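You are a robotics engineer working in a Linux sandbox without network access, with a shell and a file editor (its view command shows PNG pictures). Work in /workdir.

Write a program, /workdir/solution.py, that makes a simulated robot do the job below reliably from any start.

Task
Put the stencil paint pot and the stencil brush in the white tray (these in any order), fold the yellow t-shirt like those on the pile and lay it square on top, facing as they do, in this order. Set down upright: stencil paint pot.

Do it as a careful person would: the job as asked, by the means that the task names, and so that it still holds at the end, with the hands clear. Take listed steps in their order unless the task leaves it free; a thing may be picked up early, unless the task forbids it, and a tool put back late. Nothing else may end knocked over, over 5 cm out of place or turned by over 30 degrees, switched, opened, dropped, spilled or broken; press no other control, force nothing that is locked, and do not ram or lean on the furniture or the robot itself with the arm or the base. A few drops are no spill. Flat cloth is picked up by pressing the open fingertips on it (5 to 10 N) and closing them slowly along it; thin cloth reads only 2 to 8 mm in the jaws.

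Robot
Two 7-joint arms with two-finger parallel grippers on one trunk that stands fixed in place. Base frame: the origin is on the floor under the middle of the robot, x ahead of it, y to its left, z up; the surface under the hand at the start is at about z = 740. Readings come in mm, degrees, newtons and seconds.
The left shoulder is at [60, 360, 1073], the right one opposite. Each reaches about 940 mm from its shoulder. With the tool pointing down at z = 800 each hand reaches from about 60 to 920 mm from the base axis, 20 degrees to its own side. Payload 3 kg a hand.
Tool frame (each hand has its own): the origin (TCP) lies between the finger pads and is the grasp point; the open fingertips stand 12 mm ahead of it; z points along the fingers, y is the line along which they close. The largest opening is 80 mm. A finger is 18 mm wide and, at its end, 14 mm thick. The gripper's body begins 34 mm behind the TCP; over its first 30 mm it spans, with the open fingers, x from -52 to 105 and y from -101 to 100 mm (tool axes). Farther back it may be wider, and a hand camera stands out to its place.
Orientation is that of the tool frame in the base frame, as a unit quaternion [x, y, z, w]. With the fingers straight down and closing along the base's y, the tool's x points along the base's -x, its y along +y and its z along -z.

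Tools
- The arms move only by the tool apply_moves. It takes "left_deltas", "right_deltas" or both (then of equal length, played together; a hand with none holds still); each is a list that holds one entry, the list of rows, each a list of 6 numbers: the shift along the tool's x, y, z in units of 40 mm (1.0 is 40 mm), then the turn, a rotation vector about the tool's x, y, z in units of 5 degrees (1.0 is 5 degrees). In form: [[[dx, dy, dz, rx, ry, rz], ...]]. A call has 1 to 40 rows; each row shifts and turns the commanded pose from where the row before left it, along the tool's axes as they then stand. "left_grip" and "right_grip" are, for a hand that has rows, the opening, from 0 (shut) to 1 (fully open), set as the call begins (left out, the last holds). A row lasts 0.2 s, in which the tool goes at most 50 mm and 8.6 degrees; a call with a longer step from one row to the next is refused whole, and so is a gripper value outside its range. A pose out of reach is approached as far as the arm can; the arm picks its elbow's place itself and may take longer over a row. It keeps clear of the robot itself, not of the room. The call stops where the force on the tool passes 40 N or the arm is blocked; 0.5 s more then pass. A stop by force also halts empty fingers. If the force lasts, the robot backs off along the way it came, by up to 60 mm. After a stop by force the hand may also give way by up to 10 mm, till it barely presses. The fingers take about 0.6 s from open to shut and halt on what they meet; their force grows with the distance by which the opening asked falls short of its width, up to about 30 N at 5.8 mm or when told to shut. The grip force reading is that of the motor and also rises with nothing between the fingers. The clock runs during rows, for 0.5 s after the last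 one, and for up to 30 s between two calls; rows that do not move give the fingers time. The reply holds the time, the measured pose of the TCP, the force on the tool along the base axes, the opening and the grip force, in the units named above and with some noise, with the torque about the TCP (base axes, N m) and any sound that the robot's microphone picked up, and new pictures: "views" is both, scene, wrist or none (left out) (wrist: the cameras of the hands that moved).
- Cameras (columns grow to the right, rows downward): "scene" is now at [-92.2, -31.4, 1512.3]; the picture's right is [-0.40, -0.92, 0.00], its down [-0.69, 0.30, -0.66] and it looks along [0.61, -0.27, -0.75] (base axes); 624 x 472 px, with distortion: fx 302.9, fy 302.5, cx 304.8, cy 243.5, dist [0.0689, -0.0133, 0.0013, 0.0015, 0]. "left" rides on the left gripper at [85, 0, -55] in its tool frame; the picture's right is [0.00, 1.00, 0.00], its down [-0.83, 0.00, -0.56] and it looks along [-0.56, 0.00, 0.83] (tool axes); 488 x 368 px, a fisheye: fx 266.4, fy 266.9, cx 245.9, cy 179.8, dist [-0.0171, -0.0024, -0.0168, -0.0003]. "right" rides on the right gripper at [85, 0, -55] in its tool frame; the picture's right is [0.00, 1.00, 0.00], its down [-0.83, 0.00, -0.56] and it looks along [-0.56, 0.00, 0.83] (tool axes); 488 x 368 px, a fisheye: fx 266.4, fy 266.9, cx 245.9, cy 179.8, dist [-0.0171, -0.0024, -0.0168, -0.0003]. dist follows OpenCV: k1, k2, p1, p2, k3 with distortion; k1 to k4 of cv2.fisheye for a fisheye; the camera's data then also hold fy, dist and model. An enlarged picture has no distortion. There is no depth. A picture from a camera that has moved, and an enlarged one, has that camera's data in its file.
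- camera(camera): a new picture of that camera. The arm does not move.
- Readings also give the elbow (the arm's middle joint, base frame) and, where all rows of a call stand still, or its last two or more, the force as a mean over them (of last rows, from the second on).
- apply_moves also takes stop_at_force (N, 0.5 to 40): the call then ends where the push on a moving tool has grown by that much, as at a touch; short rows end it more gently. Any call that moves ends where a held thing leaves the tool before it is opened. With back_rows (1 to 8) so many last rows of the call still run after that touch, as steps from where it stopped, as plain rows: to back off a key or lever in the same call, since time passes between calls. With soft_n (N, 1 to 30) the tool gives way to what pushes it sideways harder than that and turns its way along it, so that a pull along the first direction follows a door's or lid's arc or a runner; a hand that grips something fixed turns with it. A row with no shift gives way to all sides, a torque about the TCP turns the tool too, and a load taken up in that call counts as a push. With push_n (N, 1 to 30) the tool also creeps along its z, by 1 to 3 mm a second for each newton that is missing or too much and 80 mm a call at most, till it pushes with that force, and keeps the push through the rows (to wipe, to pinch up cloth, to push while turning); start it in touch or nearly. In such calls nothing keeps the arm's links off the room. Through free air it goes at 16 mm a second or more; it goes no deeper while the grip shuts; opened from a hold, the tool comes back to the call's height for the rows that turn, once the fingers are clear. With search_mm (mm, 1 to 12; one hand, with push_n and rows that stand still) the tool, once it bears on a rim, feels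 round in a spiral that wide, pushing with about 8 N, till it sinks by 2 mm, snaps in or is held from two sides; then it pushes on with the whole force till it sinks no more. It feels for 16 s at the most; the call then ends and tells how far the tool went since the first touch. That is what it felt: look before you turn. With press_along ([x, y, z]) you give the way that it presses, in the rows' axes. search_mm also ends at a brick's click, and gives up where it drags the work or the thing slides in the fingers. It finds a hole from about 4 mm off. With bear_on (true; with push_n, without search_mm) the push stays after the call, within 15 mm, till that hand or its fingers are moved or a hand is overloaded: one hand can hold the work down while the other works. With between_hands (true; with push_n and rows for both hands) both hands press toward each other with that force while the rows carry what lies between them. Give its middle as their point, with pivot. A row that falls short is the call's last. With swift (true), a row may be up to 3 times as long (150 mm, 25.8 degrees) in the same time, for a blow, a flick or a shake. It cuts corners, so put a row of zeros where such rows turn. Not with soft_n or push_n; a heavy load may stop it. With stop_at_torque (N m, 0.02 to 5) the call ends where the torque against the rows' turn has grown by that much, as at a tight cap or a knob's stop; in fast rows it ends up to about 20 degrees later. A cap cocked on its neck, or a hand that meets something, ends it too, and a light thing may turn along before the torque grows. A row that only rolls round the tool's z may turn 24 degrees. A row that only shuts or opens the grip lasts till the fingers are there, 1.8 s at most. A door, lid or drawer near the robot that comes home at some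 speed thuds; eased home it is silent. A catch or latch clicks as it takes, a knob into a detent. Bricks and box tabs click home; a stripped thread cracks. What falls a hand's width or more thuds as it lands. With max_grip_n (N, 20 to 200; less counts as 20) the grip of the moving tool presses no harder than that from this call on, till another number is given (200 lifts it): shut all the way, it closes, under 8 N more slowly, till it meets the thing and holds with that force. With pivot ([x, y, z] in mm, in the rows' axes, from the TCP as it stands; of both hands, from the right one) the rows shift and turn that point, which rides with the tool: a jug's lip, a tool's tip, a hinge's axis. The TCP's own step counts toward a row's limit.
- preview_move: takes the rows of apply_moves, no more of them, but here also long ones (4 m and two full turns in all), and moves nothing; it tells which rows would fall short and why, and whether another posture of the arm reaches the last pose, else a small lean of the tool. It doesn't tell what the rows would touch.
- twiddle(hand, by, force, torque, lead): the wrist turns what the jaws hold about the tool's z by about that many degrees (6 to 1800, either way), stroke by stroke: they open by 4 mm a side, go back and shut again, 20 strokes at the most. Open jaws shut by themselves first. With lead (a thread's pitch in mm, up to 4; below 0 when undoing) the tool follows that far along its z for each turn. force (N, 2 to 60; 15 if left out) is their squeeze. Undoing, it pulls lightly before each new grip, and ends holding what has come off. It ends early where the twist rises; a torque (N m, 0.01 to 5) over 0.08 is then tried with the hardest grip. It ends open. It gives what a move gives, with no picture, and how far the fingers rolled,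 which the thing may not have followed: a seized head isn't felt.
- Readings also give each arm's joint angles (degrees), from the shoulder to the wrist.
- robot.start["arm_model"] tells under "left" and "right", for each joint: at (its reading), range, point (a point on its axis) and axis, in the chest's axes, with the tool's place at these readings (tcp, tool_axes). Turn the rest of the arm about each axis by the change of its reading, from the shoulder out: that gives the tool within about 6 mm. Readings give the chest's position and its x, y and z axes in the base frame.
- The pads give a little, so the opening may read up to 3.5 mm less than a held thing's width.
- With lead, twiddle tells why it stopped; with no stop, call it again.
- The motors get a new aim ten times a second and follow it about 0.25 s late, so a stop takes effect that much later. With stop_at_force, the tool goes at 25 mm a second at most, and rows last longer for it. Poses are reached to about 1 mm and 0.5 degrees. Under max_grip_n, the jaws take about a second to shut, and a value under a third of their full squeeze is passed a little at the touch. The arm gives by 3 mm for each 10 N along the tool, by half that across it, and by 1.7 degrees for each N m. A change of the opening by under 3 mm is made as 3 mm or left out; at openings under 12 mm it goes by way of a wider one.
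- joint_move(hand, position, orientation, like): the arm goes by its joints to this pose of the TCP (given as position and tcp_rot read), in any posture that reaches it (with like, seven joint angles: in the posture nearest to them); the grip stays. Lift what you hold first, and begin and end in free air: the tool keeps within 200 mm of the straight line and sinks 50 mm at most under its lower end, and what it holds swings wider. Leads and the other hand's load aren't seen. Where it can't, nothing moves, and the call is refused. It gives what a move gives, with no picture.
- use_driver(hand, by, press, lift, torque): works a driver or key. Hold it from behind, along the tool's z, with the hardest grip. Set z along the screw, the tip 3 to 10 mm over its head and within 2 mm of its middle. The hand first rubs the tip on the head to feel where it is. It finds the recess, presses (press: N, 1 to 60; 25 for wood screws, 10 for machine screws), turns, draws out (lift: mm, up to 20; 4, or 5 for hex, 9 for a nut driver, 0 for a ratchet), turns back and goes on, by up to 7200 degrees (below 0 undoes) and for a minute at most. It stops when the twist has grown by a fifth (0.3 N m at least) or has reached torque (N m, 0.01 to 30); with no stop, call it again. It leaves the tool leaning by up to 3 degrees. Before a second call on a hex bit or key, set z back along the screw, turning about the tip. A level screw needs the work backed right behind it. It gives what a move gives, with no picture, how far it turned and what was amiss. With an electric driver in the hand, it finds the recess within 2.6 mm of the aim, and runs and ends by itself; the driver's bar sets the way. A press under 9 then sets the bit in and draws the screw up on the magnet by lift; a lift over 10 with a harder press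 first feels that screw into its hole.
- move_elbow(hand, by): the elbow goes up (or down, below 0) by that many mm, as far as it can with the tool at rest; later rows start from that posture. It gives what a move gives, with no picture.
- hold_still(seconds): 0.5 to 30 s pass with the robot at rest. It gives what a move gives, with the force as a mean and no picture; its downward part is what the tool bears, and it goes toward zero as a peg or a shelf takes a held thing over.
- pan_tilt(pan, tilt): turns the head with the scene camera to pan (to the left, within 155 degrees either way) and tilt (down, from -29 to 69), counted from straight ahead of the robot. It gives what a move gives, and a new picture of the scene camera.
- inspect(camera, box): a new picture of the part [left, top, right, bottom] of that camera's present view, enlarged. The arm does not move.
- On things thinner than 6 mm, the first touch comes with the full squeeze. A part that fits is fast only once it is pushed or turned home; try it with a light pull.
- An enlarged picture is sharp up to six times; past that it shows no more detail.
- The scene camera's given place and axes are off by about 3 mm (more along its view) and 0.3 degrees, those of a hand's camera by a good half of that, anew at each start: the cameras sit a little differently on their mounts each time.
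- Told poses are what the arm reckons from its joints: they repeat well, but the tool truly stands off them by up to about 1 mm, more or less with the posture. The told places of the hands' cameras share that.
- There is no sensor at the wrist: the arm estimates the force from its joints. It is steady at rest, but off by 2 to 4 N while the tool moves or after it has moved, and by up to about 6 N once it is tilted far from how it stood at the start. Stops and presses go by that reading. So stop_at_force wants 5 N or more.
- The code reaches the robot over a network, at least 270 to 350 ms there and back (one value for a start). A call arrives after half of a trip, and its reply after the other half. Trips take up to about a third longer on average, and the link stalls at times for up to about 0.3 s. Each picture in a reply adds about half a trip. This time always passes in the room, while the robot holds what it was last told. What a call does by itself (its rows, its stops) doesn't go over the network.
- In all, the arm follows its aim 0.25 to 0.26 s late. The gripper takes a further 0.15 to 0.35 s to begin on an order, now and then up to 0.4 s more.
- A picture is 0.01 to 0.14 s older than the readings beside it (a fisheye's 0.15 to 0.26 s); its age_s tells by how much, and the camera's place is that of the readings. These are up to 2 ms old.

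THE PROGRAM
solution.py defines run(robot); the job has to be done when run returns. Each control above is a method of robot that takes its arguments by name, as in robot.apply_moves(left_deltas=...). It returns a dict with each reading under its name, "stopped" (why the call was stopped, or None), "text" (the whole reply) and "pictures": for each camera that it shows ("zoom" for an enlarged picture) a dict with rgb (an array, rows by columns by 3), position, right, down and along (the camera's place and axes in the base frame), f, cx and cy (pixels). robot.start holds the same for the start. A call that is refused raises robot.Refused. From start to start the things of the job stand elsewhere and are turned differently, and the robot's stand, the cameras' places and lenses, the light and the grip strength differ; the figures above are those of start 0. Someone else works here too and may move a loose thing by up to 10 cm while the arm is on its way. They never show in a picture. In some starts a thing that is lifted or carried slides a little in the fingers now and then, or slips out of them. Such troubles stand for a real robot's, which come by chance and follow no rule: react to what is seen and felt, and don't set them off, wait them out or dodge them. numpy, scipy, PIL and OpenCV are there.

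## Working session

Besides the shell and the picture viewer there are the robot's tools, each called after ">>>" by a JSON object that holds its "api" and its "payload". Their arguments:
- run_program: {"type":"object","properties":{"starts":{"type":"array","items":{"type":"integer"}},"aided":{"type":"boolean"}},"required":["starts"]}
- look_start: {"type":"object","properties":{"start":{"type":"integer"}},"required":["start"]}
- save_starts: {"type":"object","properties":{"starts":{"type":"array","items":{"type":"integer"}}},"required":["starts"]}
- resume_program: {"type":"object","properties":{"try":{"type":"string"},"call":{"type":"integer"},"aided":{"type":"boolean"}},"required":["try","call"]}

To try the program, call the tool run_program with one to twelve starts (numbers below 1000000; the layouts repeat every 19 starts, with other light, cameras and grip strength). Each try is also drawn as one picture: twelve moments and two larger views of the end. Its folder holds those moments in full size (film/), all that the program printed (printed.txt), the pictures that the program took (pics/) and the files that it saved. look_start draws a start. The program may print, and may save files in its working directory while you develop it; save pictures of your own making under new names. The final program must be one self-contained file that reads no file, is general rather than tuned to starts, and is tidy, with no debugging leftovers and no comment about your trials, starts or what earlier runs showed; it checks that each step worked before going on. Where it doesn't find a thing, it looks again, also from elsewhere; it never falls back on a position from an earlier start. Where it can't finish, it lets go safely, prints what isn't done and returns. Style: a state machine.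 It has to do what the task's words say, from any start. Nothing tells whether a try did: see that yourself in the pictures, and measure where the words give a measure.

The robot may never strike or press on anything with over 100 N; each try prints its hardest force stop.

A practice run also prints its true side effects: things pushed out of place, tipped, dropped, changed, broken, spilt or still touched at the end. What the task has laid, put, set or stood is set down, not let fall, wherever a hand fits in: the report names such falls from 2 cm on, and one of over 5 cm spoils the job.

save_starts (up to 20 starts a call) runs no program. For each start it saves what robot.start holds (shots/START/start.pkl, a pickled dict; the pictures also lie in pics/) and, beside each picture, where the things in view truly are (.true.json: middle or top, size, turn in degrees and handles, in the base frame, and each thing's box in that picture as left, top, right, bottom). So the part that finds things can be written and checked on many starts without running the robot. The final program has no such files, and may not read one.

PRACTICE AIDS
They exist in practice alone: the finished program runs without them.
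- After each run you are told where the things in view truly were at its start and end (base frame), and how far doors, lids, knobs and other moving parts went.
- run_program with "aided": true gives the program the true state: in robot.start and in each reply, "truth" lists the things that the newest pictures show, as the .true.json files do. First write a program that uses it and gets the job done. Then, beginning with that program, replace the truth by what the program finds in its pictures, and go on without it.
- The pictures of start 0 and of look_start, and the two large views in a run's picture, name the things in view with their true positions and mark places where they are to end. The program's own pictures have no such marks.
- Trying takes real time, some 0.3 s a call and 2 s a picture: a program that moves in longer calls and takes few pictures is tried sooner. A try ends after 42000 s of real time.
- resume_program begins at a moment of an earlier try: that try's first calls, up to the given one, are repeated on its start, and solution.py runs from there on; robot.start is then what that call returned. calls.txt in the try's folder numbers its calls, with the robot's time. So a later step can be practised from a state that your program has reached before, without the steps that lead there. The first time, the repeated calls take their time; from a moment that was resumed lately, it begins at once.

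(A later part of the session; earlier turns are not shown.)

```bash
cd /workdir/dev; cat p2_see.py p3_find.py
```

```text
# ---------------------------------------------------------------- pictures

def convex_cover(mask):
    points = cv2.findNonZero(cv2.erode(mask.astype('u1'), np.ones((5, 5))))
    cover = np.zeros(mask.shape, 'u1')
    return (cover if points is None else cv2.fillConvexPoly(cover, cv2.convexHull(points), 1)) > 0


class View:
    """A picture sorted by colour. Colours count relative to the table's, which takes out the light."""

    def __init__(self, picture, on_hand=False):
        self.picture = picture
        self.position = np.array(picture['position'], float)
        rgb = np.log(cv2.GaussianBlur(picture['rgb'].astype('f4'), (0, 0), 0.7) + 4)
        tone = np.dstack([rgb[..., 0] - rgb[..., 1], rgb[..., 2] - rgb[..., 1], rgb[..., 1]])
        rows, columns = np.indices(tone.shape[:2])
        self.clear = np.ones(tone.shape[:2], bool)
        if on_hand:         # leave out the dark corners and the fingers
            self.clear = (np.hypot(columns - picture['cx'], rows - picture['cy']) < 0.97 * picture['f']) \
                & (rows < picture['cy'] + 0.22 * picture['f'])
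        teal = self.clear & (tone[..., 0] < -0.17) & (tone[..., 1] > -0.3)
        reference = np.median(tone[teal], 0) if teal.sum() > 300 else vec(-0.3, -0.1, np.median(rgb[..., 1]))
        red, blue, light = np.moveaxis(tone - reference, -1, 0)
        masks = dict(
            table=(red < 0.24) & (blue > -0.3) & (red - blue < 0.5) & (red < 0.14 - blue),
            yellow=(blue < -0.27) & (red > 0.2) & (red < 0.85),
            red=(red >= 0.85) | (red + 2 * np.minimum(blue, 0) > 0.58),
            wood=(red > 0.36) & (red < 0.85) & (blue < -0.12) & (red > -1.1 * blue),
            white=(red > 0.2) & (red < 0.55) & (np.abs(blue) < 0.12) & (light > -0.5))
        masks['wood'] &= convex_cover(masks['table'] & self.clear)     # the room has wood in it too
        masks['cloth'] = masks['yellow'] | masks['red']
        masks['seen'] = self.clear
        self.masks = {name: (mask & self.clear).astype('f4') for name, mask in masks.items()}

    def project(self, points):
        """The column and row at which points show; far outside the picture where they don't."""
        p = self.picture
        x, y, z = ((points - self.position) @ np.asarray(p[axis]) for axis in ('right', 'down', 'along'))
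        k = p.get('dist', np.zeros(5))
        if p.get('model') == 'fisheye':
            r = np.hypot(x, y) + 1e-9
            t = np.arctan2(r, z)
            scale = t * np.polyval([k[3], k[2], k[1], k[0], 1], t * t) / r
            a, b, ahead = x * scale, y * scale, t < 1.2
        else:
            x, y = x / np.maximum(z, 1), y / np.maximum(z, 1)
            r2 = x * x + y * y
            scale = np.polyval([k[4], k[1], k[0], 1], r2)
            a = x * scale + 2 * k[2] * x * y + k[3] * (r2 + 2 * x * x)
            b = y * scale + 2 * k[3] * x * y + k[2] * (r2 + 2 * y * y)
            ahead = (z > 1) & (r2 < 2.5)
        return (np.where(ahead, p['cx'] + p['f'] * a, -999), np.where(ahead, p['cy'] + p.get('fy', p['f']) * b, -999))

    def sample(self, name, points):
        """How much of a colour shows at each point, from 0 to 1."""
        column, row = self.project(points)
        return ndimage.map_coordinates(self.masks[name], [row, column], order=1)

    def without(self, outline, top):
        """This view less what shows of a thing with that outline, from the table up to its top."""
        hidden = np.zeros(self.clear.shape, 'f4')
        for z in np.linspace(TABLE, top, 12):
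            pixels = np.stack(self.project(at_height(along_outline(outline)[0], z)), -1)
            pixels = pixels[pixels[:, 0] > -999].round().astype('i4')
            if len(pixels) > 2:
                cv2.fillPoly(hidden, [pixels], 1)
        view = copy.copy(self)
        view.masks = {name: mask * (1 - cv2.dilate(hidden, np.ones((5, 5)))) for name, mask in self.masks.items()}
        return view

    def weight(self, points):
        """Near and steep views measure best."""
        d = self.position - points
        return d[..., 2] / length(d) * 400 / np.maximum(length(d), 300)


class Map:
    """What some views show of a level plane, as a grid over a frame's axes."""

    def __init__(self, views, frame, u_range, v_range, z, cell=4.0):
        self.frame, self.cell = frame, cell
        self.u, self.v = np.meshgrid(np.arange(*u_range, cell), np.arange(*v_range, cell), indexing='ij')
        self.xy = frame(self.u, self.v)
        self.views, self.points = views, at_height(self.xy, z)

    def __getitem__(self, name):
        """How much of a colour shows in each cell; the better views count more."""
        weights = [view.weight(self.points) ** 3 for view in self.views]
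        total = sum(w * view.sample('seen', self.points) for w, view in zip(weights, self.views))
        return sum(w * view.sample(name, self.points) for w, view in zip(weights, self.views)) / (total + 1e-9)

    def best_place(self, gain, outline, angles, margin=0):
        """The frame in which an outline covers the most gain, and its mean gain there.

        With a margin, gain in a band that wide round the outline counts against it.
        """
        half = int(length(np.asarray(outline, float)).max() / self.cell) + margin + 2
        padded = cv2.copyMakeBorder(gain.astype('f4'), *[half] * 4, cv2.BORDER_CONSTANT, value=0)
        best = (-np.inf, None)
        for angle in angles:
            corners = Frame((0, 0), angle - self.frame.angle).place(outline)[:, ::-1] / self.cell + half
            inside = cv2.fillPoly(np.zeros((2 * half + 1,) * 2, 'f4'), [corners.round().astype('i4')], 1)
            band = cv2.dilate(inside, np.ones((2 * margin + 1,) * 2)) - inside
            score = cv2.matchTemplate(padded, inside - band, cv2.TM_CCORR) / inside.sum()
            where = np.unravel_index(score.argmax(), score.shape)
            if score[where] > best[0]:
                best = (score[where], Frame(self.xy[where], angle))
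        return best[1], best[0]


def edge_offsets(view, colour, points, normals, z, reach):
    """How far along each normal a colour gives way to the table, and where that was seen."""
    steps = np.arange(-reach - 8, reach + 8.5)
    line = at_height(points[:, None] + steps[:, None] * normals[:, None], z)
    inner = ndimage.uniform_filter1d(view.sample(colour, line), 7, axis=1)[:, 4:-12]
    outer = ndimage.uniform_filter1d(view.sample('table', line), 7, axis=1)[:, 12:-4]
    score = inner + outer - 0.1 * np.abs(steps[8:-8]) / reach
    best = score.argmax(1)
    return steps[8:-8][best], (np.minimum(inner, outer)[np.arange(len(best)), best] > 0.55)


class Fit:
    """An outline laid onto the edges that the views show.

    shape(*sizes) gives its corners; the frame and the sizes are adjusted. `agreement` is the share
    of the outline that has an edge within 8 mm.
    """

    def __init__(self, views, colour, z, frame, shape, sizes=(), reaches=(45, 25, 12, 12)):
        x = guess = np.r_[frame.origin, frame.angle, sizes]
        counts = along_outline(shape(*sizes))[2]

        def outline(x):
            return along_outline(Frame(x[:2], x[2]).place(shape(*x[3:])), counts)[:2]

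        for reach in reaches:
            points, normals = outline(x)
            found = [edge_offsets(view, colour, points, normals, z, reach) for view in views]
            offsets = np.array([offset for offset, _ in found])
            weights = np.array([seen * view.weight(at_height(points, z)) for view, (_, seen) in zip(views, found)])

            def misfit(y):
                shift = ((outline(y)[0] - points) * normals).sum(1)
                return np.r_[((shift - offsets) * weights).ravel(), 0.05 * (y - guess)]

            x = optimize.least_squares(misfit, x, loss='cauchy', f_scale=reach / 4, max_nfev=20).x
        self.frame, self.sizes = Frame(x[:2], x[2]), x[3:]
        self.corners = shape(*self.sizes)
        self.agreement = ((weights > 0) & (np.abs(offsets) < 8)).any(0).mean()


# ---------------------------------------------------------------- finding the rigid things

LEFT_HALF = (Frame((0, 0), 0), (260, 980), (-320, 560))


def around(xy, reach):
    return Frame(xy, 0), (-reach, reach), (-reach, reach)


def first_found(results):
    return next((result for result in results if result is not None), None)


class Shape:
    """A rigid thing in one attitude: convex parts in its own frame, each in its colour or not."""

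    def __init__(self, colour, parts, upright=True):
        self.colour, self.parts, self.upright = colour, parts, upright
        self.middle = np.concatenate([points for points, _ in parts[2:] or parts]).mean(0)

    def mask(self, view, frame, floor):
        """Where its colour would show in a picture."""
        parts = [(np.c_[frame.place(p[:, :2]), p[:, 2] + floor], coloured) for p, coloured in self.parts]
        mask = np.zeros(view.clear.shape, 'u1')
        for points, coloured in sorted(parts, key=lambda part: -length(part[0].mean(0) - view.position)):
            pixels = np.stack(view.project(points), -1)
            if pixels.min() > -999:
                cv2.fillConvexPoly(mask, cv2.convexHull((16 * pixels).astype('i4')), int(coloured), shift=4)
        return mask

    def fit(self, view, starts, floor):
        """The frame in which it matches best, the match in pixels, and the match per pixel."""
        gain = 1.3 * view.masks[self.colour] - 0.3 * view.masks['seen'] - 0.7 * view.masks['table']

        def mismatch(x):
            mask = self.mask(view, Frame(x[:2], x[2]), floor)
            return -cv2.mean(gain, mask)[0] * cv2.countNonZero(mask)

        x = min((np.r_[frame.origin, frame.angle] for frame in starts), key=mismatch)
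        for stride in (8, 3):
            options = dict(initial_simplex=np.r_[[x], x + stride * np.eye(3)], xatol=0.3, fatol=99)
            x = optimize.minimize(mismatch, x, method='Nelder-Mead', options=options).x
        frame = Frame(x[:2], x[2])
        return frame, -mismatch(x), cv2.mean(gain, self.mask(view, frame, floor))[0]


class Item:
    """A round thing to put in the tray, given by its radius at some heights and where it has its colour."""

    def __init__(self, name, colour, profile, plain_part, hold, must_stand):
        self.name, self.hold, self.must_stand = name, hold, must_stand
        self.length, self.radius = profile[-1][0], max(r for _, r in profile)
        circle = heading(np.arange(0, 360, 20)).T
        rings = [at_height(r * circle, h) for h, r in profile]
        parts = [(np.r_[a, b], i != plain_part) for i, (a, b) in enumerate(zip(rings, rings[1:]))]
        self.standing = Shape(colour, parts)
        self.lying = Shape(colour, [(p[:, ::-1] + (-self.length / 2, 0, self.radius), c) for p, c in parts], False)


BRUSH = Item('stencil brush', 'wood', [(0, 13.5), (22, 12.5), (38, 11), (54, 9.5), (72, 12.5), (84, 6)],
             plain_part=1, hold=68, must_stand=False)
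POT = Item('stencil paint pot', 'red', [(0, 20), (11.5, 20.5), (30.5, 20.5), (52, 21)],
           plain_part=1, hold=42, must_stand=True)
TRAY_SHAPE = Shape('white', [(np.concatenate([at_height(along_outline(rounded(TRAY))[0], z) for z in (0, 40)]), True)])


class Found:
    """Where an item stands or lies; lying, the frame's u runs from its foot to its top."""

    def __init__(self, item, upright, frame, floor):
        self.item, self.upright, self.frame, self.floor = item, upright, frame, floor
        self.top = floor + (item.length if upright else 2 * item.radius)
        self.hold = floor + (item.hold if upright else max(item.radius + 2, 19))
        self.extent = [0.0] if upright else np.linspace(-1, 1, 5) * (item.length / 2 - 0.7 * item.radius)

    def obstacles(self):
        """Rows of x, y, radius and top that cover it."""
        return np.array([[*self.frame(u, 0), self.item.radius, self.top] for u in self.extent])

    def as_wanted(self, tray):
        return box_distance(tray, TRAY, self.frame.origin) < -12 and (self.upright or not self.item.must_stand)


def without_near_walls(view, tray):
    """The view less the walls that hide what is in the tray."""
    for side, (along, across) in enumerate((TRAY, TRAY[::-1]) * 2):
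        wall = tray.moved(0, 0, 90 * side).moved(along / 2 - 2, 0)
        if wall.local(view.position[:2])[0] > 0:
            view = view.without(wall.place(rectangle((5, across))), TRAY_RIM)
    return view


def find_item(view, item, tray, region):
    """The item at whichever patch of its colour it matches best, standing or lying; or None."""
    level = TABLE + item.length / 2
    plane = Map([view], *region, level, cell=3.0)
    patches, count = ndimage.label(plane[item.standing.colour] > 0.5)
    sizes = np.bincount(patches.ravel())[1:] * plane.cell ** 2
    fits = []
    for patch in [i + 1 for i in np.argsort(-sizes) if 150 < sizes[i] < 9000][:4]:
        ray = np.r_[plane.xy[patches == patch].mean(0), level] - view.position
        for shape, angles in ((item.standing, [0]), (item.lying, range(0, 360, 20))):
            xy = (view.position + ray * (TABLE + shape.middle[2] - view.position[2]) / ray[2])[:2]
            floor = TRAY_FLOOR if box_distance(tray, TRAY, xy) < 0 else TABLE
            starts = [Frame(xy + (dx, dy), angle).moved(-shape.middle[0], 0) for angle in angles
                      for dx, dy in ((0, 0), (7, 0), (-7, 0), (0, 7), (0, -7))]
            frame, match, quality = shape.fit(view if floor == TABLE else without_near_walls(view, tray), starts, floor)
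            if quality > 0.3:
                fits.append((match * (1.1 if shape.upright else 1), Found(item, shape.upright, frame, floor)))
    return max(fits, key=lambda fit: fit[0])[1] if fits else None


def find_tray(view, region):
    plane = Map([view], *region, TRAY_RIM - 10, cell=5.0)
    rough, _ = plane.best_place(plane['white'] - plane['table'], rectangle(TRAY), range(-90, 90, 10), margin=4)
    fits = [TRAY_SHAPE.fit(view, [rough.moved(0, 0, turn)], TABLE) for turn in (0, 90)]
    frame, _, quality = max(fits, key=lambda fit: fit[1])
    return frame if quality > 0.3 else None


def find_table_edge(view):
    """How far ahead the table begins."""
    plane = Map([view], Frame((0, 0), 0), (100, 450), (-200, 330), TABLE, cell=5.0)
    table = plane['table'] > 0.5
    return np.median(plane.u[table.argmax(0), 0][table.any(0)]) if table.any() else None


# ---------------------------------------------------------------- finding the shirts

ROOM = (Frame((0, 0), 0), (200, 1150), (-1100, 500))
PILE_EDGE_Z = PILE_TOP - 20
PRINT_ON_PILE = (-66.0, -3.0)    # the flower, from the middle of a folded shirt
PRINT_ON_SHIRT = (264.0, 0.0)    # the flower, from the hem of the flat shirt


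def folded(along, across):
    """Outline of a folded shirt about its middle, with the collar at +u."""
    a, b = along / 2, across / 2
    half = [(-a, b - 14), (14 - a, b), (a - 24, b), (a, 54), (a - 12, 0)]
    return half + mirrored(half[:-1])


def one_side_folded(at_hem, at_shoulder):
    """Outline of the shirt on its face, with the side at -v folded in."""
    return SHIRT_HALF + [(448, -54), (435, -72), (428, -at_shoulder), (0, -at_hem)]


def both_sides_folded(at_hem, at_shoulder, along):
    top = [(u + along - SHIRT_LENGTH, v) for u, v in [(428, at_shoulder / 2)] + SHIRT_HALF[-3:]]
    return [(0, at_hem / 2)] + top + mirrored(top[:-1]) + [(0, -at_hem / 2)]


def middle_of(views, colour, frame, half_size, z):
    """The middle and the area of a colour within a square."""
    plane = Map(views, frame, (-half_size, half_size), (-half_size, half_size), z, cell=2.0)
    share = plane[colour]
    return (share[..., None] * plane.xy).sum((0, 1)) / (share.sum() + 1e-9), share.sum() * plane.cell ** 2


def find_shirt(views):
    """The frame of the shirt, if it lies flat."""
    plane = Map(views, *ROOM, TABLE + 2, cell=6.0)
    rough, _ = plane.best_place(plane['cloth'] - plane['table'], SHIRT, range(-180, 180, 6))
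    fit = Fit(views, 'cloth', TABLE + 2, rough, lambda: SHIRT)
    return fit.frame if fit.agreement > 0.6 else None


def lies_as(plane, outline):
    """Whether cloth and table show on the right sides of an outline in the plane's frame."""
    contour = np.array(outline, 'f4')
    depth = np.vectorize(lambda u, v: cv2.pointPolygonTest(contour, (u, v), True))(plane.u, plane.v)
    wrong = plane['table'][depth > 8].sum() + plane['yellow'][depth < -8].sum()
    return wrong * plane.cell ** 2 < 700


def find_folded(views, expected):
    """The fit of the folded shirt on the table, near where it is expected; or None."""
    plane = Map(views, *around(expected.origin, 260), TABLE + 14)
    angles = expected.angle + np.arange(-60, 61, 4)
    rough, _ = plane.best_place(plane['cloth'] - plane['table'], folded(*FOLDED), angles, margin=2)
    fit = Fit(views, 'cloth', TABLE + 14, rough, folded, FOLDED, reaches=(25, 12, 12))
    return fit if fit.agreement > 0.55 else None


def spot_pile(views):
    """The rough place of the pile, in views from which the loose shirt is left out."""
    plane = Map(views, *ROOM, PILE_EDGE_Z, cell=8.0)
    frame, score = plane.best_place(plane['cloth'] - plane['table'], rectangle(FOLDED), range(-90, 90, 10), margin=2)
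    return frame if score > 0.3 else None


def measure_pile(views, rough):
    """The frame of the pile's top shirt, with u toward its collar; the print lies at the other end."""
    flower, area = middle_of(views, 'red', rough, 170, PILE_TOP)
    if area < 2000:
        return None
    plane = Map(views, Frame(flower, 0), (-260, 260), (-260, 260), PILE_EDGE_Z)
    gain = plane['cloth'] - plane['table']
    frames = [Frame(flower, angle).moved(*np.negative(PRINT_ON_PILE)) for angle in range(-180, 180, 6)]
    frame = max(frames, key=lambda f: gain[box_distance(f, FOLDED, plane.xy) < 0].sum())
    fit = Fit(views, 'cloth', PILE_EDGE_Z, frame, lambda: folded(*FOLDED), reaches=(25, 12, 12))
    return fit.frame if fit.agreement > 0.55 else None
```

```bash
cd /workdir/dev; cat old/p4_021.py
```

```text
# ---------------------------------------------------------------- planning for the tray

CARRY_HEIGHT = 51.0              # of an item's foot over the table: clear of the tray's rim


def tray_walls(tray):
    return np.array([[x, y, 4.0, TRAY_RIM] for x, y in along_outline(tray.place(rectangle(np.subtract(TRAY, 8))))[0]])


def room_for(part, size, bottom, xy, obstacles):
    """How far a box, placed at each xy, stays from the obstacles that reach up to its bottom."""
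    obstacles = obstacles[obstacles[:, 3] > bottom - 2]
    distances = box_distance(part, size, obstacles[:, :2] - np.asarray(xy)[..., None, :]) - obstacles[:, 2]
    return distances.min(-1, initial=99.0)


def hand_room(xy, z, yaw, opening, obstacles):
    """How far the jaws and the body of a hand that points down stay from the obstacles."""
    hand = Frame((0, 0), yaw)
    return np.minimum(room_for(hand, (18, opening + 30), z - 12, xy, obstacles),
                      room_for(hand.moved(-26, 0), (157, 202), z + 34, xy, obstacles))


def plan_grip(arms, found, obstacles, liked_yaw):
    """The pose and the opening to take an item with, and the room that leaves."""
    item, frame, width = found.item, found.frame, 2 * found.item.radius
    easiest = arms.easiest_yaw('left', frame.origin)
    if found.upright:           # for want of room by its very top
        grips = [(pose(frame.origin, z, yaw), dislike + 0.01 * abs(yaw - liked_yaw))
                 for z, dislike in ((found.hold, 0), (found.top + 2, 9)) for yaw in easiest + np.arange(-135, 136, 15)]
    else:                       # with the camera at its top if it has to be stood up; for want of room off its middle
        yaw = easiest + wrap(frame.angle + 180 - easiest, 360 if item.must_stand else 180)
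        grips = [(pose(frame(u, 0), found.hold, yaw), 0.4 * abs(u)) for u in (0, 8, -8, 15, -15)]
    plans = []
    for grip, dislike in grips:
        for spare in (34, 22, 12):
            room = hand_room(grip[:2], grip[2], grip[3], width + spare, obstacles)
            plans.append((min(room, 8) + 0.1 * spare - dislike, grip, width + spare, room))
    return max(plans, key=lambda plan: plan[0])[1:]


def plan_spot(arms, held, tray, others):
    """Where in the tray to set an item, and the hand's yaw: with room to let go, and for the other item."""
    spots = tray(*np.meshgrid(np.arange(-48, 49, 4), np.arange(-36, 37, 4))).reshape(-1, 2)
    obstacles = np.r_[tray_walls(tray), others]
    z = held.hold - held.floor + TRAY_FLOOR
    easiest = arms.easiest_yaw('left', tray.origin)
    side = heading(80 if held.item is BRUSH else -100)      # the tall brush goes to the side away from the shirt
    liking = 0.1 * (spots - tray.origin) @ side - 0.3 * np.maximum(arms.radius('left', spots) - 785, 0)
    plans = []
    for yaw in easiest + np.arange(-135, 136, 15):
        body = room_for(Frame((0, 0), yaw), (2 * held.extent[-1], 0), TRAY_FLOOR, spots, obstacles) - held.item.radius
        room = np.minimum(body, hand_room(spots, z, yaw, 2 * held.item.radius + 12, obstacles))
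        merit = np.minimum(room, 12) + liking - 0.01 * abs(yaw - easiest)
        plans.append((merit.max(), spots[merit.argmax()], yaw))
    return max(plans, key=lambda plan: plan[0])[1:]


def plan_way(arms, start, spot, radius, obstacles):
    """A point to carry an item by, so that it passes clear of what stands taller than it is carried."""
    points = np.r_[[(start + spot) / 2], spot + 110 * heading(np.arange(0, 360, 15)).T]
    shares = np.linspace(0, 1, 25)[:, None, None]
    path = np.r_[start + shares * (points - start), points + shares * (spot - points)]
    room = room_for(Frame((0, 0), 0), (0, 0), TABLE + CARRY_HEIGHT - 15, path, obstacles) - radius
    detour = length(points - start) + length(spot - points) + 5 * np.maximum(arms.radius('left', points) - 800, 0)
    return points[np.argmax(np.minimum(room, 30).sum(0) - 0.05 * detour + 10 * np.minimum(room.min(0), 10))]


# ---------------------------------------------------------------- planning the folds

CLOTH_Z = TABLE + 16             # TCP height with the fingertips just over flat cloth
LIFT_LINE = 95.0                 # the first fold runs this far from the shirt's middle line
HEM_HOLD, SHOULDER_HOLD = 18.0, 403.0
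LAID_LINE = -62.0                # where the hands end, across the shirt, when it lies on its face
SIDE_HOLDS = {'left': (16.0, 156.0), 'right': (318.0, 230.0)}
HEM_SPREAD = 70.0                # the hands hold the hem this far to each side
HEM_DRAG = 118.0                 # lifting the hem draws the shirt this far toward the hands
NEAREST, FARTHEST = 410.0, 782.0  # from its shoulder, a hand with the fingers straight down


def reach_margin(arms, hand, xy):
    r = arms.radius(hand, xy)
    return np.minimum(r - NEAREST, FARTHEST - r)


def plan_slide(arms, shirt, pile, tray, table_edge):
    """Where to press on the shirt and how far to draw it, so that both hands reach their holds."""
    edge = along_outline(shirt.place(SHIRT), spacing=20)[0]
    holds = {'left': shirt(HEM_HOLD, LIFT_LINE), 'right': shirt(SHOULDER_HOLD, LIFT_LINE)}
    if min(reach_margin(arms, h, holds[h]) for h in HANDS) > -5:
        return None
    plans = []
    for slant in range(-20, 31, 5):
        way = -heading(shirt.angle - slant)
        press = shirt(25, 215 * np.tan(np.radians(slant)))      # in line with the shirt's middle
        for distance in range(20, 300, 10):
            swept = edge + np.linspace(20, distance, 8)[:, None, None] * way
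            room = min(box_distance(pile, FOLDED, swept).min(), box_distance(tray, TRAY, swept).min(),
                       swept[..., 0].min() - table_edge + 25)
            reach = min(reach_margin(arms, h, holds[h] + distance * way) for h in HANDS)
            merit = 2 * min(reach, 10) + min(room, 25) - 0.1 * distance - 0.2 * abs(slant)
            plans.append((merit, press, distance * way))
    return max(plans, key=lambda plan: plan[0])[1:]


def plan_lay(arms, pile, tray, obstacles, table_edge):
    """The frame to lay the shirt in, from which every later hold is in reach and clear."""
    holds = [('left', HEM_HOLD, LAID_LINE), ('right', SHOULDER_HOLD, LAID_LINE),
             ('left', *SIDE_HOLDS['left']), ('right', *SIDE_HOLDS['right']), ('right', 325, -30),
             ('left', 10, HEM_SPREAD), ('right', 10, -HEM_SPREAD), ('right', 225 - HEM_DRAG, 0),
             ('left', 410 - HEM_DRAG, HEM_SPREAD), ('right', 410 - HEM_DRAG, -HEM_SPREAD)]
    cloth = along_outline(one_side_folded(95, 95), spacing=30)[0]
    origins = np.stack(np.meshgrid(np.arange(250, 620, 10), np.arange(-250, 320, 10)), -1).reshape(-1, 2)
    plans = []
    for angle in range(-90, -25, 5):
        axes = Frame((0, 0), angle)
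        edge = origins[:, None] + axes.place(cloth)
        margins = [reach_margin(arms, h, origins + axes(u, v)) for h, u, v in holds]
        margins += [box_distance(pile, FOLDED, edge).min(1) - 30, box_distance(tray, TRAY, edge).min(1) - 25,
                    edge[..., 0].min(1) - table_edge - 20]
        margins += [hand_room(origins + axes(*SIDE_HOLDS[h]), CLOTH_Z, angle + turn, 42, obstacles) - 8
                    for h, turn in (('left', 0), ('right', 180))]
        merit = np.minimum(np.min(margins, 0), 20) - 0.1 * abs(angle + 55)
        plans.append((merit.max(), Frame(origins[merit.argmax()], angle)))
    return max(plans, key=lambda plan: plan[0])[1]



# ---------------------------------------------------------------- planning the way onto the pile

EDGE_INSET = 12.0                # the hand holds the folded shirt this far inside its lower edge
ROLL = 215.0                     # turned over, that edge has come this far beyond the collar
TOW_LEAD = 165.0                 # the hand runs this far ahead of where the drawn shirt bears on the table
TOW_REACH = 878.0
# The hand's way and heading in the pile's frame: in over its far left corner, then square along it.
ONTO_PILE = [(147, 70, -97), (138, 20, -101), (122, -25, -109), (95, -45, -121), (65, -45, -140),
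             (30, -27, -160), (-30, -4, -176), (-70, 0, -180), (-96, 0, -180)]


def plan_tow(arms, shirt, along, pile, tray, table_edge):
    """The frame from which to turn the folded shirt over, and the hand's frames from there to the pile.

    The shirt trails the hand like a cart, so its own way is an arc that ends square to the pile's left side.
    """
    def reachable(xy, limit=TOW_REACH):
        return xy - arms.outward('right', xy) * max(0, arms.radius('right', xy) - limit)

    last = reachable(pile(165, 285), TOW_REACH - 18)
    last = Frame(last, bearing(reachable(pile(150, 120)) - last))
    plans = []
    for radius in (200, 300, 450):
        for turn in range(-30, 95, 5):
            side = radius if turn >= 0 else -radius
            arc = [last.moved(0, -side, t).moved(0, side) for t in np.linspace(turn, 0, 2 + abs(turn) * radius // 1000)]
            hand = [frame.moved(TOW_LEAD, 0) for frame in arc]
            for straight in (0, 60, 120):
                start = hand[0].moved(-straight - ROLL - along / 2 - 8, 0)
                swept = np.r_[along_outline(start.moved(130, 0).place(rectangle((along + 260, 190))), spacing=30)[0],
                              [frame(0, 100) for frame in hand]]
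                margin = min(0, box_distance(tray, TRAY, swept).min() - 25, swept[:, 0].min() - table_edge,
                             reach_margin(arms, 'right', start(vec(0, -along / 2), 0)).min(),
                             TOW_REACH + 2 - max(arms.radius('right', frame.origin) for frame in hand))
                effort = 0.03 * length(start.origin - shirt.origin) + 0.1 * abs(start.angle - shirt.angle)
                plans.append((3 * margin - effort - 60 * abs(turn) / radius, start, hand))
    _, start, hand = max(plans, key=lambda plan: plan[0])
    return start, hand[1:] + [Frame(reachable(pile(u, v)), pile.angle + turn) for u, v, turn in ONTO_PILE]
```

```bash
cd /workdir/dev; cat old/p5_021.py
```

```text
# ---------------------------------------------------------------- the job

# Head pan and the places of the left and the right hand, from which to look over the table.
LOOKOUTS = [(-12, (540, 210), (570, -480)), (5, (440, 330), (470, -640)), (-30, (620, 0), (640, -330))]
LEFT_PARKED = pose((520, 330), 1050, -85, (0, -20))
PINCH_PUSH, SLIDE_PUSH = 7.0, 6.0
MOST_SETBACKS, MOST_VISITS = 10, 8


class Job:
    """The state machine: each state is a method that does one step, checks it and returns the next state."""

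    def __init__(self, robot):
        self.arms = Arms(robot)
        self.waiting = [POT, BRUSH]
        self.to_do = ['fold the t-shirt', 'lay the t-shirt square on the pile']
        self.begin_again = self.look_around      # the state to take up after a setback
        self.holding = set()
        self.surveyed = None
        self.found = {}

    def run(self):
        state, visits, setbacks = self.look_around, {}, 0
        while state:
            visits[state] = visits.get(state, 0) + 1
            try:
                if setbacks > MOST_SETBACKS or visits[state] > MOST_VISITS:
                    raise Trouble('too many attempts to ' + state.__name__.replace('_', ' '))
                state = state()
            except (Setback, self.arms.robot.Refused) as setback:
                print('Setback:', setback)
                self.let_go()
                state, setbacks = self.begin_again, setbacks + 1
            except Trouble as trouble:
                print('Stopping:', trouble)
                self.let_go()
                break
        left = [f'put the {item.name} in the tray' for item in self.waiting] + self.to_do
        print('Not done: ' + '; '.join(left) if left else 'Done.')

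    def let_go(self):
        """Lower whatever the hands hold until it rests, open them and lift them clear."""
        arms = self.arms
        try:
            arms.stay(HANDS, 3)     # fingers that have lost their hold take a moment to shut
            holding = [h for h in self.holding if arms.gap(h) > 1]
            if holding:
                arms.move({h: raised(arms.pose(h), CLOTH_Z + 10 - arms.pose(h)[2]) for h in holding}, stop_at_force=7)
            for h in self.holding:
                arms.stay([h], grip=min(arms.gap(h) + 22, OPEN))
            self.holding = set()
            arms.move({h: raised(arms.pose(h), max(0, TABLE + 200 - arms.pose(h)[2])) for h in HANDS})
        except (Setback, arms.robot.Refused) as setback:
            print('Could not lift the hands clear:', setback)

    # -------- looking

    @staticmethod
    def views(reply, *cameras):
        return [View(reply['pictures'][camera], on_hand=camera != 'scene') for camera in cameras]

    def survey(self, pan, left, right):
        """The views of the left hand, the head and the right hand from a lookout."""
        arms = self.arms
        if not self.surveyed or self.surveyed[0] != (pan, arms.state['t']):
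            if abs(arms.state['head pan, tilt'][0] - pan) > 2:
                arms.call('pan_tilt', pan=pan, tilt=48)
            reply = arms.move(dict(left=pose(left, 1100), right=pose(right, 1100)), grip=45, views='both')
            self.surveyed = (pan, arms.state['t']), self.views(reply, 'left', 'scene', 'right')
        return self.surveyed[1]

    def search(self, name, find):
        """What a function finds in the views from the first lookout that shows it."""
        found = first_found(find(self.survey(*lookout)) for lookout in LOOKOUTS)
        if found is None:
            raise Trouble(name + ' was not found')
        return found

    def look_down(self, hand, xy, z, yaw=None, **options):
        """The view of a hand that stands over a place, a little short of it."""
        yaw = self.arms.easiest_yaw(hand, xy) if yaw is None else yaw
        above = pose(xy - 0.2 * (z - TABLE - 100) * heading(yaw), z, yaw)
        view, = self.views(self.arms.move({hand: above}, views='wrist', **options), hand)
        self.arms.untwist(hand)
        return view

    def without_print(self, view):
        return view.without(self.shirt.moved(*PRINT_ON_SHIRT).place(rectangle((130, 130))), TABLE + 6)

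    def search_item(self, item):
        self.found[item] = self.search('the ' + item.name, lambda views: first_found(
            find_item(self.without_print(view), item, self.tray, LEFT_HALF) for view in views[:2]))

    def look_at_pile(self, rough, shirt_outline):
        """The pile's frame as seen from above it, or None."""
        if rough is None:
            return None
        view = self.look_down('right', rough.origin, 1050, grip=OPEN)
        return measure_pile([view.without(shirt_outline, TABLE + 35)], rough)

    def search_pile(self, shirt_outline):
        return self.search('the pile', lambda views: self.look_at_pile(
            spot_pile([view.without(shirt_outline, TABLE + 35) for view in views]), shirt_outline))

    def look_around(self):
        self.shirt = self.search('the t-shirt', find_shirt)
        self.table_edge = self.search("the table's edge", lambda views: find_table_edge(views[1]))
        self.tray = self.search('the tray', lambda views: first_found(find_tray(view, LEFT_HALF) for view in views[:2]))
        for item in self.waiting:
            self.search_item(item)
        return self.pick_up

    # -------- the pot and the brush

    def others(self, item):
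        return np.concatenate([found.obstacles() for other, found in self.found.items() if other is not item])

    def look_for_item(self):
        item = self.waiting[0]
        self.search_item(item)
        return self.pick_up

    def plan_grip(self, found):
        others = self.others(found.item)
        _, last_yaw = plan_spot(self.arms, found, self.tray, others)
        return plan_grip(self.arms, found, np.r_[tray_walls(self.tray), others], last_yaw)

    def home_in(self, item):
        """Bring the left hand close over an item, following it until two looks agree; the grip and its room."""
        arms, found, z = self.arms, self.found[item], TABLE + 160
        grip, opening, _ = self.plan_grip(found)
        for _ in range(8):
            rise = raised(arms.pose('left'), max(0, z - arms.pose('left')[2]))
            reply = arms.move(dict(left=rise), dict(left=pose(grip, z, grip[3])), grip=opening, views='wrist')
            view = self.without_print(*self.views(reply, 'left'))
            if found.floor == TRAY_FLOOR and z == TABLE + 160:
                self.follow_tray(find_tray(view, around(self.tray.origin, 200)))
            seen = find_item(view, item, self.tray, around(found.frame.origin, 160))
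            if seen is None:
                raise Setback(f'the {item.name} is no longer where it was seen')
            self.found[item] = seen
            grip, opening, room = self.plan_grip(seen)
            turn = 999 if seen.upright else 12
            if seen.upright != found.upright or not seen.frame.near(found.frame, 20, turn):
                z = TABLE + 160
            elif z < TABLE + 160 and seen.frame.near(found.frame, 5, turn):
                arms.move(dict(left=pose(grip, z, grip[3])), grip=opening)
                return grip, room
            else:
                z = max(seen.top + 35, self.others(item)[:, 3].max() + 14)
            found = seen
        raise Setback(f'the {item.name} does not stay in place')

    def pick_up(self):
        arms, item = self.arms, self.waiting[0]
        self.begin_again = self.look_for_item
        grip, room = self.home_in(item)
        found = self.found[item]
        if room < -1 and found.floor == TRAY_FLOOR:
            return self.check_tray if found.upright else self.roll_clear
        if room < -1 and self.waiting == [POT, BRUSH]:
            self.waiting.reverse()
            return self.pick_up
        if arms.move(dict(left=grip), stop_at_force=8)['stopped']:
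            raise Setback(f'the fingers met something on their way down to the {item.name}')
        self.holding = {'left'}
        arms.stay(['left'], grip=0)
        if not -10 < arms.gap('left') - 2 * item.radius < 2:
            raise Setback(f'the fingers did not close on the {item.name}')
        self.gripped, found.hold = arms.pose('left'), grip[2]
        return self.stand_up if item.must_stand and not found.upright else self.put_in_tray

    def roll_clear(self):
        """Roll an item that lies against the tray's wall toward the middle, under the shut fingertips."""
        arms, found = self.arms, self.found[self.waiting[0]]
        way = found.frame.v * np.sign(found.frame.local(self.tray.origin)[1])
        on_top = pose(found.frame.origin + way * (4 if found.top < TRAY_RIM else -9), found.top + 12, arms.pose('left')[3])
        arms.move(dict(left=raised(on_top, 22)), grip=0)
        arms.move(dict(left=raised(on_top, -8)), step=2.5, stop_at_force=5)
        arms.move(dict(left=arms.pose('left') + np.r_[36 * way, 0, 0, 0, 0]), step=4, push_n=5)
        return self.pick_up

    def carry(self, *poses, **options):
        """Move the left hand with its item, which has to stay in the fingers."""
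        reply = self.arms.move(*[dict(left=p) for p in poses], **options)
        if self.arms.gap('left') < self.waiting[0].radius or 'left the tool' in (reply['stopped'] or ''):
            raise Setback(f'the {self.waiting[0].name} slipped from the fingers')
        return reply

    def set_down(self, resting):
        """Lower the item until it touches, slowly near the pose where it should, and let go of it."""
        arms = self.arms
        if not self.carry(raised(resting, 8), stop_at_force=6)['stopped']:
            self.carry(raised(resting, -12), step=1.5, stop_at_force=6)
        if arms.pose('left')[2] > resting[2] + 22:
            raise Setback(f'the {self.waiting[0].name} met something on its way down')
        arms.stay(['left'], grip=arms.gap('left') + 14)
        self.holding = set()

    def stand_up(self):
        """Tip a lying pot most of the way up on a free piece of table; let go, it settles on its foot."""
        arms, item = self.arms, self.waiting[0]
        places = self.gripped[:2] + np.stack(np.meshgrid(*[np.arange(-200, 201, 20)] * 2), -1).reshape(-1, 2)
        yaw = bearing(arms.outward('left', self.gripped[:2])) - 90
        room = room_for(Frame((0, 0), yaw).moved(90, 0), (260, 210), TABLE, places,
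                        np.r_[tray_walls(self.tray), self.others(item)])
        merit = np.minimum(room, 20) + np.minimum(reach_margin(arms, 'left', places) - 60, 0) \
            - 0.1 * length(places - self.gripped[:2]) - 0.5 * np.maximum(places[:, 1] - 300, 0)
        place, lean = places[merit.argmax()], -62 * heading(yaw)
        self.carry(raised(self.gripped, 55), pose(place, self.gripped[2] + 55, yaw), pose(place, TABLE + 65, yaw, lean))
        self.set_down(pose(place, TABLE + 33, yaw, lean))
        p = arms.pose('left')
        arms.move(dict(left=p - np.r_[50 * tool_axes(p)[:, 2], 0, 0, 0]), dict(left=pose(place, TABLE + 180, yaw)), step=25)
        self.found[item] = Found(item, True, Frame(place, 0), TABLE)
        return self.pick_up

    def follow_tray(self, seen):
        """Take over a new measure of the tray; what stands in it has gone along."""
        if seen is None:
            return
        old, self.tray = self.tray, Frame(seen.origin, self.tray.angle + wrap(seen.angle - self.tray.angle, 180))
        if not self.tray.near(old, 12, 8):
            for found in self.found.values():
                if found.floor == TRAY_FLOOR:
                    found.frame = self.tray.moved(*old.local(found.frame.origin), found.frame.angle - old.angle)

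    def put_in_tray(self):
        arms, item = self.arms, self.waiting[0]
        held = self.found[item]
        z = self.gripped[2] - held.floor + TABLE + CARRY_HEIGHT
        lean = Frame((0, 0), self.gripped[3]).local(self.gripped[4:])       # kept, so that the item stays level
        for _ in range(3):
            spot, yaw = plan_spot(arms, held, self.tray, self.others(item))
            start = arms.pose('left')
            by = plan_way(arms, start[:2], spot, item.radius, self.others(item))
            over = pose(spot, z, yaw, Frame((0, 0), yaw).place(lean))
            reply = self.carry(raised(start, z - start[2]), np.r_[by, z, (start[3:] + over[3:]) / 2], over,
                               step=35, views='wrist')
            seen = find_tray(*self.views(reply, 'left'), around(self.tray.origin, 240))
            if seen is None or seen.near(self.tray, 14, 8, period=90):
                break
            self.follow_tray(seen)
        self.set_down(raised(over, TRAY_FLOOR - TABLE - CARRY_HEIGHT))
        self.found[item] = Found(item, held.upright, Frame(spot, yaw), TRAY_FLOOR)
        return self.check_tray

    def check_tray(self):
        arms, item = self.arms, self.waiting[0]
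        p = arms.pose('left')
        arms.move(dict(left=raised(p, TABLE + 150 - p[2])))
        view = self.without_print(self.look_down('left', self.tray.origin, TABLE + 200, grip=OPEN))
        self.follow_tray(find_tray(view, around(self.tray.origin, 200)))
        seen = find_item(view, item, self.tray, around(self.tray.origin, 130))
        if seen is None or not seen.as_wanted(self.tray):
            raise Setback(f'the {item.name} is not in the tray as it should be')
        self.found[item] = seen
        self.waiting.pop(0)
        return self.pick_up if self.waiting else self.prepare_fold

    # -------- handling cloth

    def pinch(self, hands, opening):
        """Press the open fingertips on the cloth and close them along it, again where they come up empty."""
        arms = self.arms
        self.holding = set(hands)
        for attempt in range(3):
            if attempt:
                arms.move({h: raised(arms.pose(h), 6) for h in hands}, grip=opening + 8 * attempt)
            arms.stay(hands, 4 if attempt else 3, push_n=PINCH_PUSH)
            arms.stay(hands, 4, grip=0, push_n=PINCH_PUSH)
            hands = [h for h in hands if arms.gap(h) < 1]
            if not hands:
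                return
        raise Setback('the fingers caught no cloth')

    def draw(self, *waypoints, **options):
        """Move the hands with the cloth, which has to stay in the fingers."""
        while True:
            reply = self.arms.move(*waypoints, **options)
            if min(self.arms.gap(h) for h in self.holding) < 1:
                raise Setback('the cloth slipped from the fingers')
            if not reply['stopped']:
                return reply
            passed = np.argmin([sum(length(self.arms.pose(h)[:3] - p[:3]) for h, p in w.items()) for w in waypoints])
            waypoints = waypoints[min(passed + 1, len(waypoints) - 1):]

    def release(self, opening):
        self.arms.stay(sorted(self.holding), grip=opening)
        self.holding = set()

    def slide(self, poses, opening):
        """Press the open right hand on the cloth and slide it through poses."""
        arms = self.arms
        arms.move(dict(right=raised(poses[0], 100)), dict(right=poses[0]), grip=opening)
        arms.stay(['right'], 4, push_n=SLIDE_PUSH)
        sink = arms.pose('right')[2] - 0.3 * SLIDE_PUSH - poses[0][2]
        arms.move(*[dict(right=raised(p, sink)) for p in poses[1:]], step=18, push_n=SLIDE_PUSH)
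        arms.move(dict(right=raised(arms.pose('right'), 80)))

    def look_along(self, frame, *way_there):
        """The views of both hands from the two ends of the shirt."""
        over = dict(left=pose(frame(50, 0), 1020, frame.angle), right=pose(frame(390, 0), 1020, frame.angle + 180))
        views = self.views(self.arms.move(*way_there, over, views='wrist'), *HANDS)
        return [view.without(self.pile.place(rectangle(FOLDED)), PILE_TOP) for view in views]

    # -------- folding

    def prepare_fold(self):
        self.begin_again = self.prepare_fold
        self.shirt = self.search('the t-shirt, lying flat,', find_shirt)
        self.pile = self.search_pile(self.shirt.place(SHIRT))
        self.arms.move(dict(right=pose(self.shirt(200, 0), 1000)))
        return self.draw_nearer

    def draw_nearer(self):
        """Slide the flat shirt toward the robot where a hand would not reach its hold."""
        plan = plan_slide(self.arms, self.shirt, self.pile, self.tray, self.table_edge)
        if plan:
            press, way = plan
            self.slide([pose(xy, CLOTH_Z, self.shirt.angle) for xy in (press, press + way)], opening=60)
            self.shirt = self.search('the t-shirt, lying flat,', find_shirt)
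        return self.fold_first_side

    def fold_first_side(self):
        """Lift the shirt by its left fold line and lay it down on its face, with that side under the hands."""
        arms, span = self.arms, SHOULDER_HOLD - HEM_HOLD
        obstacles = np.concatenate([found.obstacles() for found in self.found.values()])
        laid = plan_lay(arms, self.pile, self.tray, obstacles, self.table_edge)

        def hold(line, z, lean=0):
            return dict(left=pose(line(-span / 2, 0), z, line.angle, lean * line.v),
                        right=pose(line(span / 2, 0), z, line.angle + 180, lean * line.v))

        start, end = self.shirt.moved(HEM_HOLD + span / 2, LIFT_LINE), laid.moved(HEM_HOLD + span / 2, LAID_LINE)
        views = self.views(arms.move(hold(start, 860), grip=45, views='wrist'), *HANDS)
        plane = Map(views, self.shirt, (-60, 500), (-60, 260), TABLE + 2)
        if not lies_as(plane, SHIRT):
            raise Setback('the t-shirt is no longer where it was seen')
        arms.move(hold(start, CLOTH_Z))
        self.pinch(HANDS, 45)
        self.draw(hold(start, 770), hold(start.moved(0, 0, -4), 830), step=32)
        swing = [hold(start.moved(0, 0, -18).toward(end.moved(0, 325), share), 1135) for share in np.linspace(0, 1, 4)]
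        self.draw(hold(start.moved(0, 0, -8), 900), *swing, step=32)
        lay = ((320, 1085, 0), (230, 1000, 0), (140, 905, 0), (50, 810, 4), (0, 765, 12))
        self.draw(*[hold(end.moved(0, v), z, lean) for v, z, lean in lay], step=25)
        self.release(25)
        self.shirt, self.begin_again = laid, self.check_first_side
        arms.move(hold(end.moved(0, -15), 800, 12), hold(end, 880))
        return self.check_first_side

    def check_first_side(self):
        for shift in (50, 0, 100):
            self.seen = self.look_along(self.shirt.moved(0, shift))
            fit = Fit(self.seen, 'cloth', TABLE + 4, self.shirt, one_side_folded, (90, 90))
            if fit.agreement > 0.55:
                self.shirt = fit.frame
                self.fold_line = dict(zip(HANDS, np.clip(FOLDED[1] - fit.sizes, 85, 105)))
                self.strip = fit.frame.moved(0, FOLDED[1] / 2 - fit.sizes.mean())
                self.begin_again = self.check_second_side
                return self.fold_second_side
        raise Trouble('the first side of the t-shirt did not fold in')

    def side_edges(self):
        """How far the cloth reaches out on the second side, at the hold of each hand that has some to fold."""
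        plane = Map(self.seen, self.shirt, (0, 440), (100, 300), TABLE + 4, cell=2.0)
        cloth = plane['cloth']
        edges = {h: 100 + plane.cell * cloth[np.abs(plane.u[:, 0] - SIDE_HOLDS[h][0]) < 7].sum(1).min() for h in HANDS}
        return {h: edge for h, edge in edges.items() if edge > self.fold_line[h] + 40}

    def fold_second_side(self):
        """Take the other side by its hem and its sleeve and swing it over onto the back."""
        shirt, edges, opening, bite = self.shirt, self.side_edges(), 42, 28
        if not edges:
            return self.check_second_side

        def swing(angle, dz=0, dv=0):
            poses = {}
            for h, edge in edges.items():
                radius = edge - bite - self.fold_line[h] + opening / 4 - 4
                v = edge - bite + opening / 2 + radius * (np.cos(np.radians(angle)) - 1)
                z = CLOTH_Z + 0.85 * radius * np.sin(np.radians(angle)) + (10 if h == 'left' else 16) * min(1, angle / 90)
                poses[h] = pose(shirt(SIDE_HOLDS[h][0], v + dv), z + dz, shirt.angle + (0 if h == 'left' else 180),
                                12 * shirt.v * max(0, angle / 90 - 1))
            return poses

        self.arms.move(swing(0, 70), swing(0), grip=opening)
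        self.pinch(list(edges), opening)
        self.draw(*[swing(angle) for angle in (20, 45, 70, 95, 120, 145, 165, 180)], step=28)
        self.release(25)
        self.arms.move(swing(180, -4, -25), step=13)      # wipes the pinched crease out
        self.arms.move(swing(180, 35, -30), swing(180, 120, -15))
        return self.check_second_side

    def check_second_side(self):
        for shift in (5, 50, -40):
            self.seen = self.look_along(self.strip.moved(0, shift))
            if self.side_edges():
                return self.fold_second_side
            fit = Fit(self.seen, 'cloth', TABLE + 7, self.strip, both_sides_folded, (185, 185, 445))
            if fit.agreement > 0.6:
                self.strip, self.strip_sizes = fit.frame, fit.sizes
                return self.fold_hem
        raise Trouble('the sides of the t-shirt did not fold to a straight strip')

    def fold_hem(self):
        """Lift the hem, see how far that draws the shirt along, and lay it on the collar's end."""
        arms, strip = self.arms, self.strip
        for h in HANDS:
            arms.untwist(h)

        def hold(u, z, spread=HEM_SPREAD + 2, lean=0):
            return dict(left=pose(strip(u, spread), z, strip.angle - 90, -lean * strip.u),
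                        right=pose(strip(u, -spread), z, strip.angle + 90, -lean * strip.u))

        arms.move(dict(left=pose(strip(0, 110), 900, strip.angle - 90), right=pose(strip(200, -80), 900, strip.angle + 90)),
                  hold(6, 840, 78), hold(6, CLOTH_Z + 5, HEM_SPREAD), grip=36)
        self.pinch(HANDS, 36)
        self.draw(hold(10, 775), hold(10, 815), step=28)
        reply = self.draw(*[hold(u, CLOTH_Z + dz) for u, dz in ((10, 205), (60, 200), (120, 175))], step=28, views='wrist')
        collar_end = both_sides_folded(*self.strip_sizes[:2], SHIRT_LENGTH)[1:-1]
        collar_end = [(280, collar_end[0][1])] + collar_end + [(280, collar_end[-1][1])]
        strip = strip.moved(self.strip_sizes[2] - SHIRT_LENGTH - HEM_DRAG, 0)
        fit = Fit(self.views(reply, *HANDS), 'cloth', TABLE + 7, strip, lambda: collar_end, reaches=(45, 25, 12, 12))
        strip = fit.frame if fit.agreement > 0.4 else strip
        end = SHIRT_LENGTH - 33
        self.draw(hold(end - 95, CLOTH_Z + 140), hold(end - 35, CLOTH_Z + 80, lean=5), hold(end, CLOTH_Z + 24, lean=10), step=28)
        self.release(16)
        self.shirt, self.begin_again = strip.moved(SHIRT_LENGTH - FOLDED[0] / 2, 0), self.check_fold
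        arms.move(hold(end + 30, CLOTH_Z + 18, lean=10), step=15)      # wipes the pinched creases out
        arms.move(hold(end + 35, CLOTH_Z + 60, lean=10), hold(end + 15, 880, 78), hold(end - 60, 970, 130))
        for h in HANDS:
            arms.untwist(h)
        arms.move(dict(left=LEFT_PARKED))
        return self.check_fold

    def look_at_folded(self):
        """Measure the folded shirt on the table."""
        easiest = self.arms.easiest_yaw('right', self.shirt.origin)
        for z, turn in ((1025, 0), (1100, -60), (1100, 60)):
            view = self.look_down('right', self.shirt.origin, z, easiest + turn, grip=OPEN)
            fit = find_folded([view.without(self.pile.place(rectangle(FOLDED)), PILE_TOP)], self.shirt)
            if fit:
                self.shirt, self.size = fit.frame, fit.sizes
                return
        raise Trouble('the folded t-shirt was not found')

    def check_fold(self):
        self.look_at_folded()
        if np.abs(self.size - FOLDED).max() > 40:
            raise Trouble('the t-shirt did not fold to the size of those on the pile')
        self.to_do = self.to_do[-1:]
        outline = self.shirt.place(rectangle(self.size))
        self.pile = self.look_at_pile(self.pile, outline) or self.search_pile(outline)
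        self.tow_start, self.tow_way = plan_tow(self.arms, self.shirt, self.size[0], self.pile, self.tray, self.table_edge)
        return self.line_up

    # -------- onto the pile

    def line_up(self):
        """Slide and turn the folded shirt to where its way onto the pile begins."""
        arms, now, goal = self.arms, self.shirt, self.tow_start
        if now.near(goal, 15, 5):
            return self.turn_over
        way, turn = goal.origin - now.origin, wrap(goal.angle - now.angle)
        beyond_reach = np.clip(arms.radius('right', goal.origin) - 765, 0, 50)
        lead = unit(way) * min(length(way) / 5, 25) - arms.outward('right', goal.origin) * beyond_reach
        press = Frame((0, 0), now.angle + turn / 2).local(lead)
        frames = [now.toward(goal, share) for share in np.linspace(0, 1, 2 + int(abs(turn) / 15))]
        self.slide([pose(frame.place(press), CLOTH_Z + 10, frame.angle) for frame in frames], opening=OPEN)
        self.shirt = goal
        self.look_at_folded()
        return self.line_up

    @staticmethod
    def at_edge(frame, u, z, lean=0):
        """The right hand's pose on the shirt's lower edge, which runs across the frame's u."""
        return dict(right=pose(frame(u, 0), z, frame.angle + 90, lean * frame.u))

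    def turn_over(self):
        """Draw the lower edge over the collar in a low arc, which rolls the shirt face up."""
        arms, at = self.arms, self.at_edge
        edge, end = self.shirt.moved(EDGE_INSET - self.size[0] / 2, 0), self.size[0] - EDGE_INSET + ROLL
        arms.move(at(edge, 0, 850, 6), at(edge, 0, CLOTH_Z + 10, 6), grip=45)
        self.pinch(['right'], 45)
        self.draw(at(edge, 0, 775, 6), at(edge, 15, TABLE + 85), step=25)
        self.begin_again = self.give_up_tow
        arc = ((70, 130, 0), (150, 150, -5), (250, 150, -10), (330, 132, -15), (end, 80, -15))
        reply = self.draw(*[at(edge, u, TABLE + z, lean) for u, z, lean in arc], step=25, views='wrist')
        behind = Map(self.views(reply, 'right'), edge.moved(end, 0), (-180, -160), (-60, 20), TABLE + 10)
        if behind['table'].sum() > behind['cloth'].sum():      # the collar is still tucked under
            self.draw(at(edge, end - 60, TABLE + 175, -10), at(edge, end - 30, TABLE + 150, -10),
                      at(edge, end + 10, TABLE + 80, -15), step=25)
        return self.tow

    def give_up_tow(self):
        raise Trouble('the t-shirt was lost on its way to the pile')

    def tow(self):
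        """Draw the shirt over the table and onto the pile, lifting its edge clear of the pile's."""
        arms, at, end = self.arms, self.at_edge, self.tow_way[-1]

        def height(frame):
            to_pile = box_distance(self.pile, FOLDED, frame(-20, np.linspace(-92, 92, 7))).min()
            return min(np.interp(to_pile, [25, 90], [PILE_TOP + 80, TABLE + 70]),
                       PILE_TOP + np.interp(length(frame.origin - end.origin), [0, 30, 150], [30, 47, 80]))

        self.draw(*[at(frame, 0, height(frame), -15) for frame in self.tow_way], step=28)
        self.release(30)
        self.begin_again = self.check_pile
        arms.move(at(end, 12, PILE_TOP + 70, -10), at(end, 0, 950))
        return self.check_pile

    def check_pile(self):
        view = self.look_down('right', self.pile.origin, 1050, grip=OPEN)
        flower, area = middle_of([view], 'red', self.pile, 170, PILE_TOP + 22)
        outline = Fit([view], 'cloth', PILE_TOP, self.pile, folded, FOLDED, reaches=(35, 20, 12))
        overhang = box_distance(self.pile, FOLDED, outline.frame.place(outline.corners)).max()
        if area < 2000 or length(self.pile.local(flower) - PRINT_ON_PILE) > 25 or overhang > 25:
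            raise Trouble('the t-shirt does not lie square on the pile')
        self.to_do.clear()
        return None


def run(robot):
    Job(robot).run()
```

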